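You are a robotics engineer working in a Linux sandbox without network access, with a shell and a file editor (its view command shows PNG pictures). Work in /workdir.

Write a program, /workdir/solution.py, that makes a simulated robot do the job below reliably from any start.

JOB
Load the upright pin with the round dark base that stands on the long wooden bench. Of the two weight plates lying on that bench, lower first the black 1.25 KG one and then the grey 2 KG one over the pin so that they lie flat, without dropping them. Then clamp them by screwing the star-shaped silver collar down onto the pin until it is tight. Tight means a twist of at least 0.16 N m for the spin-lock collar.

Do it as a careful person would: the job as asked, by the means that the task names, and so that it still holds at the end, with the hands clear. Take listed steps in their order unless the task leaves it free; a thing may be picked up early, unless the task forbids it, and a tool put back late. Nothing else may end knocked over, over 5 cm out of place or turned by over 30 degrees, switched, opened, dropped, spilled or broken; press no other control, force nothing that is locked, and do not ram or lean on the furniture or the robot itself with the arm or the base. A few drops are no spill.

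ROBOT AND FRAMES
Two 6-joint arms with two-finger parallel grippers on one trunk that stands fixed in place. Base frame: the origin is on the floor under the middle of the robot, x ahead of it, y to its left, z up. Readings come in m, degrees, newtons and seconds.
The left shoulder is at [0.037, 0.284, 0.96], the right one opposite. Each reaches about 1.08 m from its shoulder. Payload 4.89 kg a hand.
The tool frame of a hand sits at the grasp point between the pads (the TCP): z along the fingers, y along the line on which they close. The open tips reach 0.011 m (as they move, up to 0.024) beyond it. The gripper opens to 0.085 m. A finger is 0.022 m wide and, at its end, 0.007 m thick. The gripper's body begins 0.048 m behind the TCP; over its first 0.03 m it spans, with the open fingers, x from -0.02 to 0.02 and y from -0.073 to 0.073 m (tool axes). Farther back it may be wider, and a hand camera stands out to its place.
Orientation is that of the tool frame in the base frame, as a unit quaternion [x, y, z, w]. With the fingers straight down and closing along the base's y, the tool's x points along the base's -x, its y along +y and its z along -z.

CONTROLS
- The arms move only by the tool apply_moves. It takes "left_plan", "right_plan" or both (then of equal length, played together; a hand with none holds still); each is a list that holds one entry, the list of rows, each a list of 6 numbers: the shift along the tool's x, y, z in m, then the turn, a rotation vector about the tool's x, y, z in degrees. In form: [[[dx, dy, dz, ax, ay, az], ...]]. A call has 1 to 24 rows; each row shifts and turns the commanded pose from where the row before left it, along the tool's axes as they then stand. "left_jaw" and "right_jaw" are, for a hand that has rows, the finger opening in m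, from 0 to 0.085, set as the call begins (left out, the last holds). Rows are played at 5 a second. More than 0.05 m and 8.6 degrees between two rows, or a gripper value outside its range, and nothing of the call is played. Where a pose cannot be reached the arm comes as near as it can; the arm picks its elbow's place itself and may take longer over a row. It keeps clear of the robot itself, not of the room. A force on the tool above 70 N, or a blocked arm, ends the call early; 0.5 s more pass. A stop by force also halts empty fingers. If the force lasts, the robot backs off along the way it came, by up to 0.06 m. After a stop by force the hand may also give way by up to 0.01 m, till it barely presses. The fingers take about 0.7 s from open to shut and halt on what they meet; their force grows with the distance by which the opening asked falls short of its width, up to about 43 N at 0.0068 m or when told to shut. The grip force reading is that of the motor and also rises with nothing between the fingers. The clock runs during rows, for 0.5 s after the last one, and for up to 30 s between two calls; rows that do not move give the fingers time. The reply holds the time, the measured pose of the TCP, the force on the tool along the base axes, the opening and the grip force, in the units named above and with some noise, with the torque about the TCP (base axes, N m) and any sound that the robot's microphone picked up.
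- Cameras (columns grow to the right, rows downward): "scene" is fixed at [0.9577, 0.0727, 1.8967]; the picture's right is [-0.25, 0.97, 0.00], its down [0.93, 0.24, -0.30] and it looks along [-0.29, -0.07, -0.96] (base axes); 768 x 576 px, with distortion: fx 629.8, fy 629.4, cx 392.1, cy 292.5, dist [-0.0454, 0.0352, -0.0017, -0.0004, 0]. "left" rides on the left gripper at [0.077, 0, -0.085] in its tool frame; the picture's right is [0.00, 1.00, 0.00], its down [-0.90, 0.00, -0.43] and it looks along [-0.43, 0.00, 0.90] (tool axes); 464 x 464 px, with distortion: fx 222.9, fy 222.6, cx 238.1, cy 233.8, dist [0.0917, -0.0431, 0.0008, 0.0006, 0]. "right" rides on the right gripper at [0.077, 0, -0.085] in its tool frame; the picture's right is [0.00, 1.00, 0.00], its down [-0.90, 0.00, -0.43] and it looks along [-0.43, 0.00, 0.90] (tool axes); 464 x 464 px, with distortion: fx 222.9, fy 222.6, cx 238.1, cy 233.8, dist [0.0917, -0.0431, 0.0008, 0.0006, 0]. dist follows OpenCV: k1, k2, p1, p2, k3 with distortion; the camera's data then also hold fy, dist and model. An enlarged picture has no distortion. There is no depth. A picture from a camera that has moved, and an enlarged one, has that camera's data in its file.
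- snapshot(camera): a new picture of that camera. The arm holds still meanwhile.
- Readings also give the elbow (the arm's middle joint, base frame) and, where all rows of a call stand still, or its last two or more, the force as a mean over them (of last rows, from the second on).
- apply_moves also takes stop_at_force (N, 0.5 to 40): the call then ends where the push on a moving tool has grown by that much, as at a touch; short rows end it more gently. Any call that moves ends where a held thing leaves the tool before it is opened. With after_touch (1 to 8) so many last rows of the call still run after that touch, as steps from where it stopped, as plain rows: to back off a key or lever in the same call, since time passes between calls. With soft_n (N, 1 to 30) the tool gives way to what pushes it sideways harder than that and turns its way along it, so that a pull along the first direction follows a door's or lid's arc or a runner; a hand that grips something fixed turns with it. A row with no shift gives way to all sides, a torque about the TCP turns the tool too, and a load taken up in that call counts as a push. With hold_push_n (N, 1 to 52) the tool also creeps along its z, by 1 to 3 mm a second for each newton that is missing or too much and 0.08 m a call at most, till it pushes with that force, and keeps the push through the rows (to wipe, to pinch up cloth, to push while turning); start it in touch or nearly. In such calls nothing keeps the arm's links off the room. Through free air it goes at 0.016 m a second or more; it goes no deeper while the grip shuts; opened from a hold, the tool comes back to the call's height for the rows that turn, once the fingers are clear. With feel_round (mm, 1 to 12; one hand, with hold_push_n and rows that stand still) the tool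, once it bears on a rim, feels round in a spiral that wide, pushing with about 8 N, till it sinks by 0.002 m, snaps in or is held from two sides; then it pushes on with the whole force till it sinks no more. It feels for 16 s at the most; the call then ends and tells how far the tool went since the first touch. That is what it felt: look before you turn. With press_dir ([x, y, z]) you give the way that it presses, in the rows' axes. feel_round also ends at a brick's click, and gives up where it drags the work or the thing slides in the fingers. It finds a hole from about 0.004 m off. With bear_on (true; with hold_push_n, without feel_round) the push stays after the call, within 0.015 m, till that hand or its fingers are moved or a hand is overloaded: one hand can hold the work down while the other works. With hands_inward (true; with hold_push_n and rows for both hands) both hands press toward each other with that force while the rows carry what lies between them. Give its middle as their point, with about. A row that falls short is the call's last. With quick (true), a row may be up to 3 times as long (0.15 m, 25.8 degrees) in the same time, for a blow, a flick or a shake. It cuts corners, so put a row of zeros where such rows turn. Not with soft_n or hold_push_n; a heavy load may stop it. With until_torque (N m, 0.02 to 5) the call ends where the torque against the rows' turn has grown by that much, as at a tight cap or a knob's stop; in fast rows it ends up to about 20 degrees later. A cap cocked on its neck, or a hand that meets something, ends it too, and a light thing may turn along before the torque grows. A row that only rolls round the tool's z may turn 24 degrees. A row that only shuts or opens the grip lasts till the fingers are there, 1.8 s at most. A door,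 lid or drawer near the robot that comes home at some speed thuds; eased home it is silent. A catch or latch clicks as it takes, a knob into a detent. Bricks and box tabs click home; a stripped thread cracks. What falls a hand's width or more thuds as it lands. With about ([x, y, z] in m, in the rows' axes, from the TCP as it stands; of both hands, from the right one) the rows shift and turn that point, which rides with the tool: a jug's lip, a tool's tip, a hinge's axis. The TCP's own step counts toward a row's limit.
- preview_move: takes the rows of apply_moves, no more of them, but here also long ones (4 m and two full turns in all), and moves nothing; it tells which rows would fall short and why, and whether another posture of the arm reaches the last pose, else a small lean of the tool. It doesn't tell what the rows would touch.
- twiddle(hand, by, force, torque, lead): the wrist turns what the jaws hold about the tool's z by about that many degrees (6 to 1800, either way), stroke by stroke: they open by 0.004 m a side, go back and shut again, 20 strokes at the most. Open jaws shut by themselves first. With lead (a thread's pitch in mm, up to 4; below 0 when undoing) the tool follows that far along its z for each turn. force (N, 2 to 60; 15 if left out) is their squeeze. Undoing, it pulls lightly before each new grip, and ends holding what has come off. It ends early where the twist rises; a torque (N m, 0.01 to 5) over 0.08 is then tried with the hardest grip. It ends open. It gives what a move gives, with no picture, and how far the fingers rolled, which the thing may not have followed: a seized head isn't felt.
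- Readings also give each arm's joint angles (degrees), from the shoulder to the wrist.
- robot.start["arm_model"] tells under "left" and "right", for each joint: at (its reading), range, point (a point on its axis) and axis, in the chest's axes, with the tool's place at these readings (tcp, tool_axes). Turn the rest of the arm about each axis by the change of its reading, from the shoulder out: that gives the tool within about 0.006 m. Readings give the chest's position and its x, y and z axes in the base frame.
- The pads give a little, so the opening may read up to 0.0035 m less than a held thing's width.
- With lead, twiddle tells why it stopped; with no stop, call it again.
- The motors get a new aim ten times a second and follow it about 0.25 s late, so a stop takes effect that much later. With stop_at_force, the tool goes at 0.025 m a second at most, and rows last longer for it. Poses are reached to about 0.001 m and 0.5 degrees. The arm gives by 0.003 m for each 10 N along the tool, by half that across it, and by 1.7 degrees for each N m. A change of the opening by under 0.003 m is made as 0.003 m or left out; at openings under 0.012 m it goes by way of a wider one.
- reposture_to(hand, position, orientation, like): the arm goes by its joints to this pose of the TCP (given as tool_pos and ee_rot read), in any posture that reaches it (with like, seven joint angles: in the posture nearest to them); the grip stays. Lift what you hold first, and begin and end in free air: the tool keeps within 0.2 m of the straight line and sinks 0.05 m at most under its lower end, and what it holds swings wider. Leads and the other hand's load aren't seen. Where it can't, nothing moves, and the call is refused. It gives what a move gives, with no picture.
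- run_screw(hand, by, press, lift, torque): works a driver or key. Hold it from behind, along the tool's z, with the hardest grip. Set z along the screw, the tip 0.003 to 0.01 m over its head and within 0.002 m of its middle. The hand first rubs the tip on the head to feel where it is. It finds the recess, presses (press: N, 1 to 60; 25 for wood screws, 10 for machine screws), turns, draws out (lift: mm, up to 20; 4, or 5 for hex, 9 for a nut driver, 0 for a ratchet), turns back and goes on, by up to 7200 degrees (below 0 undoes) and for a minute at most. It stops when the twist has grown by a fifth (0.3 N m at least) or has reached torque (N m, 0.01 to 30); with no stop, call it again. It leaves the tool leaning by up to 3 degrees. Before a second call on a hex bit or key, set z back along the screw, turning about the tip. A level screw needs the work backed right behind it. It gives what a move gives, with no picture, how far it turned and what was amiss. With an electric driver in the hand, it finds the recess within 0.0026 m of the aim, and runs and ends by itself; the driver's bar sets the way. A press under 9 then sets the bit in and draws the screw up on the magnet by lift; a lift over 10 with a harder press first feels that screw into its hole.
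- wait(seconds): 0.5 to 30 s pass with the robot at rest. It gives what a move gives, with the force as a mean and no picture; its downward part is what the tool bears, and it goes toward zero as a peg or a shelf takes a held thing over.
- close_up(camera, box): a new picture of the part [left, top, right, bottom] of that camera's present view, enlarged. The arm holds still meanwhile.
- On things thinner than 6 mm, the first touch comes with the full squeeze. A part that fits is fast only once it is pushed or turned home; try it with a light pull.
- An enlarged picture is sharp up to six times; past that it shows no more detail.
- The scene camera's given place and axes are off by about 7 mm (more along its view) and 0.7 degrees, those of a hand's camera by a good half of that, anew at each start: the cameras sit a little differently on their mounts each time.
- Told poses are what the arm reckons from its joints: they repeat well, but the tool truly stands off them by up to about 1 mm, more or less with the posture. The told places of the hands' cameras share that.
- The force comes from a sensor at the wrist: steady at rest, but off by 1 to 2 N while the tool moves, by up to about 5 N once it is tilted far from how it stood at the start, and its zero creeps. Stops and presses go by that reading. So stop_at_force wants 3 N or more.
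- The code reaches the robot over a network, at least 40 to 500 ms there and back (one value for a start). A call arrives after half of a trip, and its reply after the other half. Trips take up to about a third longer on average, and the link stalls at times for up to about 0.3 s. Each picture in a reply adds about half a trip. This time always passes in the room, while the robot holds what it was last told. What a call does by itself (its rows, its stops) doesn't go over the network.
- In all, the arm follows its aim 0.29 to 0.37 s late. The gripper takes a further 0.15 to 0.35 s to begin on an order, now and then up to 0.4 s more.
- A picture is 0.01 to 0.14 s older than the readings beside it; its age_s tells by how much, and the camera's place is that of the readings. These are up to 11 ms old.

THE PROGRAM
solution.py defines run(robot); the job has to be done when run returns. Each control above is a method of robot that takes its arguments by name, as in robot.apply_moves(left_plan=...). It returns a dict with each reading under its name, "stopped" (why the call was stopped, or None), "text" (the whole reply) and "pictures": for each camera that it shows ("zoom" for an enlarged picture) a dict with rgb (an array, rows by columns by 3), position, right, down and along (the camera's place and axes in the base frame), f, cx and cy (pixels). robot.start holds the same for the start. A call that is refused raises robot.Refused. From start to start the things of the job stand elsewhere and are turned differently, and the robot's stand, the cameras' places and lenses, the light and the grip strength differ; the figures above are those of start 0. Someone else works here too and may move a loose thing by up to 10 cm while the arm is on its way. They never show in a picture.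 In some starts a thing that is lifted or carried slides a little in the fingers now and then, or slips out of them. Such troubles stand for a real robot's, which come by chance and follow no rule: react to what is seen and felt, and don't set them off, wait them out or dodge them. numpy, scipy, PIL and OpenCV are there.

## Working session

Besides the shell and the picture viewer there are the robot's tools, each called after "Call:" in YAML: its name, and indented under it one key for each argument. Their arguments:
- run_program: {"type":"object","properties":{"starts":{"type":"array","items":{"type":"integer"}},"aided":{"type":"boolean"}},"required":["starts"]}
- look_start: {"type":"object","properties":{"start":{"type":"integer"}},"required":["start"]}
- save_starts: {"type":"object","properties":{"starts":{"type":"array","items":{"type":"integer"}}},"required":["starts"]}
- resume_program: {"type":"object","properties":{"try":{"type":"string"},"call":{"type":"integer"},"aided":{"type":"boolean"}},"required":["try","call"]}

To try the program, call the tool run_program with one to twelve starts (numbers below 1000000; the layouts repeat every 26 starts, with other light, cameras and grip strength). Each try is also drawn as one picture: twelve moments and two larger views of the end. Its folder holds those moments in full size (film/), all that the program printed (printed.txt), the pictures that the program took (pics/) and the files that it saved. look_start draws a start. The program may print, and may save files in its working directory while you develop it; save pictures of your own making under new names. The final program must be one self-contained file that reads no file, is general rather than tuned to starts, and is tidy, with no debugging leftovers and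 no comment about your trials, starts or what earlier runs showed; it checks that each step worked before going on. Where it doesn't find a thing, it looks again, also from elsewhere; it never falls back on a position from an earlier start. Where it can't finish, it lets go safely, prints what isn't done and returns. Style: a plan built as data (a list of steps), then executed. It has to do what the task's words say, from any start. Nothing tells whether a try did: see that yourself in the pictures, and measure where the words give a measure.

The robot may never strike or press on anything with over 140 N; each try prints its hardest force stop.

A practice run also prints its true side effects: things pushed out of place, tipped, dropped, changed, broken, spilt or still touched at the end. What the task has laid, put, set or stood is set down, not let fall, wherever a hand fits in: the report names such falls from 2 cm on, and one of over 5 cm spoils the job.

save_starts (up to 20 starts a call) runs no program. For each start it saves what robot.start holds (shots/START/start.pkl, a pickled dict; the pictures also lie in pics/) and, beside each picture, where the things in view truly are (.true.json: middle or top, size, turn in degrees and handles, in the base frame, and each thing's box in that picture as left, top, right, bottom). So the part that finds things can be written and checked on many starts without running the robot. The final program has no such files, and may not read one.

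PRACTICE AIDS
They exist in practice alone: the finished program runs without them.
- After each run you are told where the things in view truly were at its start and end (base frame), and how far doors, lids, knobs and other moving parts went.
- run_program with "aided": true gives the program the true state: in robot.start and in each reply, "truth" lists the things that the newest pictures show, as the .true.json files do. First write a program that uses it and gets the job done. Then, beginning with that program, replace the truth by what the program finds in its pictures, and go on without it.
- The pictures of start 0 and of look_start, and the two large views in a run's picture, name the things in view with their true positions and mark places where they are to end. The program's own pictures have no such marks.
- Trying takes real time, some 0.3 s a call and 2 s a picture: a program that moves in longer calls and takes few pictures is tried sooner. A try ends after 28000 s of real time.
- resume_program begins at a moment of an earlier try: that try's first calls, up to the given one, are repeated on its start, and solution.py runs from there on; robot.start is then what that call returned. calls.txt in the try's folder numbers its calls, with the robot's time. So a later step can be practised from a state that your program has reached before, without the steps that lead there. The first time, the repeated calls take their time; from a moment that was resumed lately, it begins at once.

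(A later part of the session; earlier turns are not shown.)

Call:
run_program:
  starts: [4,18,8,22,3,6,14,5]
  aided: true

```text
start 4: the program ran to its end; ended at 697 s after 285 calls; force stops 0; side effects: none; picture: runs/018_start4/film.png
truly, at the start (base frame, m): weight plate middle [0.764, 0.219, 0.79], turned 19.0 degrees; loading pin middle [0.912, 0.038, 0.819], turned 18.0 degrees; weight plate middle [0.804, -0.334, 0.79], turned 157.0 degrees; cream keyboard second alt key middle [0.976, 0.27, 0.806], slid to -0.0 (shut 0.0, open 0.004); cream keyboard fn key middle [0.976, 0.247, 0.806], slid to -0.0 (shut 0.0, open 0.004); cream keyboard menu key middle [0.976, 0.223, 0.806], slid to -0.0 (shut 0.0, open 0.004); cream keyboard second control key middle [0.976, 0.199, 0.806], slid to -0.0 (shut 0.0, open 0.004); cream keyboard space key middle [0.976, 0.342, 0.806], slid to -0.0 (shut 0.0, open 0.004); cream keyboard dot key middle [0.995, 0.268, 0.806], slid to -0.0 (shut 0.0, open 0.004); cream keyboard comma key middle [0.995, 0.287, 0.806], slid to -0.0 (shut 0.0, open 0.004); cream keyboard query key middle [0.995, 0.249, 0.806], slid to -0.0 (shut 0.0, open 0.004); cream keyboard m key middle [0.995, 0.306, 0.806], slid to -0.0 (shut 0.0, open 0.004); cream keyboard second shift key middle [0.995, 0.213, 0.806], slid to -0.0 (shut 0.0, open 0.004); cream keyboard n key middle [0.995, 0.325, 0.806], slid to -0.0 (shut 0.0, open 0.004); cream keyboard b key middle [0.995, 0.344, 0.806], slid to -0.0 (shut 0.0, open 0.004); cream keyboard alt key middle [0.976, 0.413, 0.806], slid to -0.0 (shut 0.0, open 0.004)
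truly, at the end (base frame, m): weight plate middle [0.895, 0.055, 0.8], turned 18.0 degrees; loading pin middle [0.895, 0.057, 0.819], turned 17.0 degrees; weight plate middle [0.895, 0.057, 0.82], turned 157.0 degrees
truly, parts that move: cream keyboard second alt key slides from 0 (shut) to 4 (open) mm: -0 at the start, -0 to -0 on the way, -0 at the end; cream keyboard fn key slides from 0 (shut) to 4 (open) mm: -0 at the start, -0 to -0 on the way, -0 at the end; cream keyboard menu key slides from 0 (shut) to 4 (open) mm: -0 at the start, -0 to -0 on the way, -0 at the end; cream keyboard second control key slides from 0 (shut) to 4 (open) mm: -0 at the start, -0 to -0 on the way, -0 at the end; cream keyboard space key slides from 0 (shut) to 4 (open) mm: -0 at the start, -0 to -0 on the way, -0 at the end; cream keyboard dot key slides from 0 (shut) to 4 (open) mm: -0 at the start, -0 to -0 on the way, -0 at the end; cream keyboard comma key slides from 0 (shut) to 4 (open) mm: -0 at the start, -0 to -0 on the way, -0 at the end; cream keyboard query key slides from 0 (shut) to 4 (open) mm: -0 at the start, -0 to -0 on the way, -0 at the end
put the collar on the pin: the collar is not where it was
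The collar is tight, at 0.29 N m.
Done.

start 18: the program ran to its end; ended at 739 s after 343 calls; force stops 0; side effects: none; picture: runs/018_start18/film.png
truly, at the start (base frame, m): weight plate middle [0.855, 0.34, 0.79], turned -7.0 degrees; loading pin middle [0.863, 0.047, 0.819], turned 40.0 degrees; weight plate middle [0.839, -0.331, 0.79], turned -121.0 degrees
truly, at the end (base frame, m): weight plate middle [0.862, 0.046, 0.8], turned -6.0 degrees; loading pin middle [0.863, 0.047, 0.819], turned 40.0 degrees; weight plate middle [0.861, 0.046, 0.82], turned -120.0 degrees
truly, parts that move: cream keyboard second control key slides from 0 (shut) to 4 (open) mm: -0 at the start, -0 to -0 on the way, -0 at the end; cream keyboard menu key slides from 0 (shut) to 4 (open) mm: -0 at the start, -0 to -0 on the way, -0 at the end; cream keyboard second shift key slides from 0 (shut) to 4 (open) mm: -0 at the start, -0 to -0 on the way, -0 at the end; cream keyboard fn key slides from 0 (shut) to 4 (open) mm: -0 at the start, -0 to -0 on the way, -0 at the end; cream keyboard query key slides from 0 (shut) to 4 (open) mm: -0 at the start, -0 to -0 on the way, -0 at the end; cream keyboard second alt key slides from 0 (shut) to 4 (open) mm: -0 at the start, -0 to -0 on the way, -0 at the end; cream keyboard slash key slides from 0 (shut) to 4 (open) mm: -0 at the start, -0 to -0 on the way, -0 at the end; battery tester test button slides from 0 (shut) to 2 (open) mm: -0 at the start, -0 to -0 on the way, -0 at the end
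lay the grey 2 kg plate over the pin: the pin is not where it was
lay the grey 2 kg plate over the pin: the pin is not where it was
lay the grey 2 kg plate over the pin: the pin is not where it was
lay the grey 2 kg plate over the pin: the pin is not where it was
lay the grey 2 kg plate over the pin: the pin is not where it was
put the collar on the pin: the pin is not where it was
put the collar on the pin: the collar is not where it was
put the collar on the pin: the pin is not where it was
put the collar on the pin: the pin is not where it was
put the collar on the pin: the pin is not where it was
The collar is tight, at 0.29 N m.
Done.

start 8: the program ran to its end; ended at 519 s after 256 calls; force stops 0; side effects: none; picture: runs/018_start8/film.png
truly, at the start (base frame, m): weight plate middle [0.86, 0.348, 0.79], turned -97.0 degrees; loading pin middle [0.856, 0.175, 0.819], turned -136.0 degrees; weight plate middle [0.838, -0.358, 0.79], turned -12.0 degrees
truly, at the end (base frame, m): weight plate middle [0.855, 0.174, 0.8], turned -98.0 degrees; loading pin middle [0.856, 0.175, 0.819], turned -136.0 degrees; weight plate middle [0.855, 0.174, 0.82], turned -14.0 degrees
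truly, parts that move: cream keyboard second control key slides from 0 (shut) to 4 (open) mm: -0 at the start, -0 to -0 on the way, -0 at the end; cream keyboard menu key slides from 0 (shut) to 4 (open) mm: -0 at the start, -0 to -0 on the way, -0 at the end; cream keyboard fn key slides from 0 (shut) to 4 (open) mm: -0 at the start, -0 to -0 on the way, -0 at the end; cream keyboard second shift key slides from 0 (shut) to 4 (open) mm: -0 at the start, -0 to -0 on the way, -0 at the end; cream keyboard second alt key slides from 0 (shut) to 4 (open) mm: -0 at the start, -0 to -0 on the way, -0 at the end; cream keyboard query key slides from 0 (shut) to 4 (open) mm: -0 at the start, -0 to -0 on the way, -0 at the end; cream keyboard dot key slides from 0 (shut) to 4 (open) mm: -0 at the start, -0 to -0 on the way, -0 at the end; cream keyboard quote key slides from 0 (shut) to 4 (open) mm: -0 at the start, -0 to -0 on the way, -0 at the end
The collar is tight, at 0.29 N m.
Done.

start 22: the program ran to its end; ended at 552 s after 256 calls; force stops 0; side effects: none; picture: runs/018_start22/film.png
truly, at the start (base frame, m): weight plate middle [0.804, 0.266, 0.79], turned -80.0 degrees; loading pin middle [0.71, 0.046, 0.819], turned 107.0 degrees; weight plate middle [0.716, -0.165, 0.79], turned 75.0 degrees
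truly, at the end (base frame, m): weight plate middle [0.709, 0.045, 0.8], turned -80.0 degrees; loading pin middle [0.71, 0.046, 0.819], turned 107.0 degrees; weight plate middle [0.71, 0.047, 0.82], turned 76.0 degrees
truly, parts that move: cream keyboard second control key slides from 0 (shut) to 4 (open) mm: -0 at the start, -0 to -0 on the way, -0 at the end; cream keyboard menu key slides from 0 (shut) to 4 (open) mm: -0 at the start, -0 to -0 on the way, -0 at the end; cream keyboard fn key slides from 0 (shut) to 4 (open) mm: -0 at the start, -0 to -0 on the way, -0 at the end; cream keyboard second shift key slides from 0 (shut) to 4 (open) mm: -0 at the start, -0 to -0 on the way, -0 at the end; battery tester test button slides from 0 (shut) to 2 (open) mm: -0 at the start, -0 to -0 on the way, -0 at the end; cream keyboard second alt key slides from 0 (shut) to 4 (open) mm: -0 at the start, -0 to -0 on the way, -0 at the end; cream keyboard query key slides from 0 (shut) to 4 (open) mm: -0 at the start, -0 to -0 on the way, -0 at the end; cream keyboard slash key slides from 0 (shut) to 4 (open) mm: -0 at the start, -0 to -0 on the way, -0 at the end
The collar is tight, at 0.31 N m.
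Done.

start 3: the program ran to its end; ended at 516 s after 271 calls; force stops 0; side effects: none; picture: runs/018_start3/film.png
truly, at the start (base frame, m): weight plate middle [0.78, 0.44, 0.79], turned 22.0 degrees; loading pin middle [0.738, 0.12, 0.819], turned 90.0 degrees; weight plate middle [0.861, -0.333, 0.79], turned -7.0 degrees; spin-lock collar middle [0.87, -0.07, 0.791], turned -90.0 degrees
truly, at the end (base frame, m): weight plate middle [0.784, 0.053, 0.8], turned 20.0 degrees; loading pin middle [0.785, 0.053, 0.819], turned 91.0 degrees; weight plate middle [0.784, 0.054, 0.82], turned -7.0 degrees
truly, parts that move: cream keyboard second control key slides from 0 (shut) to 4 (open) mm: -0 at the start, -0 to -0 on the way, -0 at the end; cream keyboard menu key slides from 0 (shut) to 4 (open) mm: -0 at the start, -0 to -0 on the way, -0 at the end; cream keyboard fn key slides from 0 (shut) to 4 (open) mm: -0 at the start, -0 to -0 on the way, -0 at the end; cream keyboard second alt key slides from 0 (shut) to 4 (open) mm: -0 at the start, -0 to -0 on the way, -0 at the end; cream keyboard second shift key slides from 0 (shut) to 4 (open) mm: -0 at the start, -0 to -0 on the way, -0 at the end; cream keyboard query key slides from 0 (shut) to 4 (open) mm: -0 at the start, -0 to -0 on the way, -0 at the end; cream keyboard dot key slides from 0 (shut) to 4 (open) mm: -0 at the start, -0 to -0 on the way, -0 at the end; cream keyboard comma key slides from 0 (shut) to 4 (open) mm: -0 at the start, -0 to -0 on the way, -0 at the end
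calibrate the hand cameras: the views of the pin's base do not agree
The collar is tight, at 0.26 N m.
Done.

start 6: the program ran to its end; ended at 498 s after 256 calls; force stops 0; side effects: none; picture: runs/018_start6/film.png
truly, at the start (base frame, m): weight plate middle [0.709, 0.555, 0.79], turned 164.0 degrees; loading pin middle [0.704, 0.111, 0.819], turned 8.0 degrees; weight plate middle [0.722, -0.371, 0.79], turned -67.0 degrees; cream keyboard second alt key middle [0.926, 0.32, 0.806], slid to -0.0 (shut 0.0, open 0.004); cream keyboard fn key middle [0.926, 0.297, 0.806], slid to -0.0 (shut 0.0, open 0.004); cream keyboard menu key middle [0.926, 0.273, 0.806], slid to -0.0 (shut 0.0, open 0.004); cream keyboard space key middle [0.926, 0.392, 0.806], slid to -0.0 (shut 0.0, open 0.004); cream keyboard second control key middle [0.926, 0.249, 0.806], slid to -0.0 (shut 0.0, open 0.004); cream keyboard dot key middle [0.945, 0.318, 0.806], slid to -0.0 (shut 0.0, open 0.004); cream keyboard comma key middle [0.945, 0.337, 0.806], slid to -0.0 (shut 0.0, open 0.004); cream keyboard query key middle [0.945, 0.299, 0.806], slid to -0.0 (shut 0.0, open 0.004); cream keyboard m key middle [0.945, 0.356, 0.806], slid to -0.0 (shut 0.0, open 0.004); cream keyboard n key middle [0.945, 0.375, 0.806], slid to -0.0 (shut 0.0, open 0.004); cream keyboard second shift key middle [0.945, 0.263, 0.806], slid to -0.0 (shut 0.0, open 0.004); cream keyboard b key middle [0.945, 0.394, 0.806], slid to -0.0 (shut 0.0, open 0.004); cream keyboard v key middle [0.945, 0.413, 0.806], slid to -0.0 (shut 0.0, open 0.004)
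truly, at the end (base frame, m): weight plate middle [0.704, 0.111, 0.8], turned 163.0 degrees; loading pin middle [0.703, 0.111, 0.819], turned 8.0 degrees; weight plate middle [0.703, 0.112, 0.82], turned -67.0 degrees
truly, parts that move: cream keyboard second alt key slides from 0 (shut) to 4 (open) mm: -0 at the start, -0 to -0 on the way, -0 at the end; cream keyboard fn key slides from 0 (shut) to 4 (open) mm: -0 at the start, -0 to -0 on the way, -0 at the end; cream keyboard menu key slides from 0 (shut) to 4 (open) mm: -0 at the start, -0 to -0 on the way, -0 at the end; cream keyboard space key slides from 0 (shut) to 4 (open) mm: -0 at the start, -0 to -0 on the way, -0 at the end; cream keyboard second control key slides from 0 (shut) to 4 (open) mm: -0 at the start, -0 to -0 on the way, -0 at the end; cream keyboard dot key slides from 0 (shut) to 4 (open) mm: -0 at the start, -0 to -0 on the way, -0 at the end; cream keyboard comma key slides from 0 (shut) to 4 (open) mm: -0 at the start, -0 to -0 on the way, -0 at the end; cream keyboard query key slides from 0 (shut) to 4 (open) mm: -0 at the start, -0 to -0 on the way, -0 at the end
The collar is tight, at 0.26 N m.
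Done.

start 14: the program ran to its end; ended at 597 s after 258 calls; force stops 0; side effects: none; picture: runs/018_start14/film.png
truly, at the start (base frame, m): weight plate middle [0.766, 0.299, 0.79], turned 91.0 degrees; loading pin middle [0.863, 0.129, 0.819], turned -13.0 degrees; weight plate middle [0.802, -0.236, 0.79], turned 176.0 degrees
truly, at the end (base frame, m): weight plate middle [0.862, 0.128, 0.8], turned 89.0 degrees; loading pin middle [0.863, 0.129, 0.819], turned -13.0 degrees; weight plate middle [0.861, 0.129, 0.82], turned 175.0 degrees
truly, parts that move: cream keyboard second control key slides from 0 (shut) to 4 (open) mm: -0 at the start, -0 to -0 on the way, -0 at the end; cream keyboard menu key slides from 0 (shut) to 4 (open) mm: -0 at the start, -0 to -0 on the way, -0 at the end; cream keyboard second shift key slides from 0 (shut) to 4 (open) mm: -0 at the start, -0 to -0 on the way, -0 at the end; cream keyboard fn key slides from 0 (shut) to 4 (open) mm: -0 at the start, -0 to -0 on the way, -0 at the end; cream keyboard second alt key slides from 0 (shut) to 4 (open) mm: -0 at the start, -0 to -0 on the way, -0 at the end; cream keyboard query key slides from 0 (shut) to 4 (open) mm: -0 at the start, -0 to -0 on the way, -0 at the end; cream keyboard slash key slides from 0 (shut) to 4 (open) mm: -0 at the start, -0 to -0 on the way, -0 at the end; cream keyboard quote key slides from 0 (shut) to 4 (open) mm: -0 at the start, -0 to -0 on the way, -0 at the end
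The collar is tight, at 0.30 N m.
Done.

start 5: the program ran to its end; ended at 620 s after 283 calls; force stops 0; side effects: none; picture: runs/018_start5/film.png
truly, at the start (base frame, m): weight plate middle [0.838, 0.328, 0.79], turned 67.0 degrees; loading pin middle [0.821, 0.093, 0.819], turned 37.0 degrees; weight plate middle [0.789, -0.41, 0.79], turned 97.0 degrees; cream keyboard second alt key middle [0.976, 0.27, 0.806], slid to -0.0 (shut 0.0, open 0.004); cream keyboard fn key middle [0.976, 0.247, 0.806], slid to -0.0 (shut 0.0, open 0.004); cream keyboard menu key middle [0.976, 0.223, 0.806], slid to -0.0 (shut 0.0, open 0.004); cream keyboard space key middle [0.976, 0.342, 0.806], slid to -0.0 (shut 0.0, open 0.004); cream keyboard second control key middle [0.976, 0.199, 0.806], slid to -0.0 (shut 0.0, open 0.004)
truly, at the end (base frame, m): weight plate middle [0.764, 0.12, 0.8], turned 66.0 degrees; loading pin middle [0.765, 0.12, 0.819], turned 36.0 degrees; weight plate middle [0.764, 0.12, 0.82], turned 98.0 degrees
truly, parts that move: cream keyboard second alt key slides from 0 (shut) to 4 (open) mm: -0 at the start, -0 to -0 on the way, -0 at the end; cream keyboard fn key slides from 0 (shut) to 4 (open) mm: -0 at the start, -0 to -0 on the way, -0 at the end; cream keyboard menu key slides from 0 (shut) to 4 (open) mm: -0 at the start, -0 to -0 on the way, -0 at the end; cream keyboard space key slides from 0 (shut) to 4 (open) mm: -0 at the start, -0 to -0 on the way, -0 at the end; cream keyboard second control key slides from 0 (shut) to 4 (open) mm: -0 at the start, -0 to -0 on the way, -0 at the end; cream keyboard second shift key slides from 0 (shut) to 4 (open) mm: -0 at the start, -0 to -0 on the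 way, -0 at the end; cream keyboard query key slides from 0 (shut) to 4 (open) mm: -0 at the start, -0 to -0 on the way, -0 at the end; cream keyboard dot key slides from 0 (shut) to 4 (open) mm: -0 at the start, -0 to -0 on the way, -0 at the end
calibrate the hand cameras: the views of the pin's base do not agree
The collar is tight, at 0.32 N m.
Done.
```

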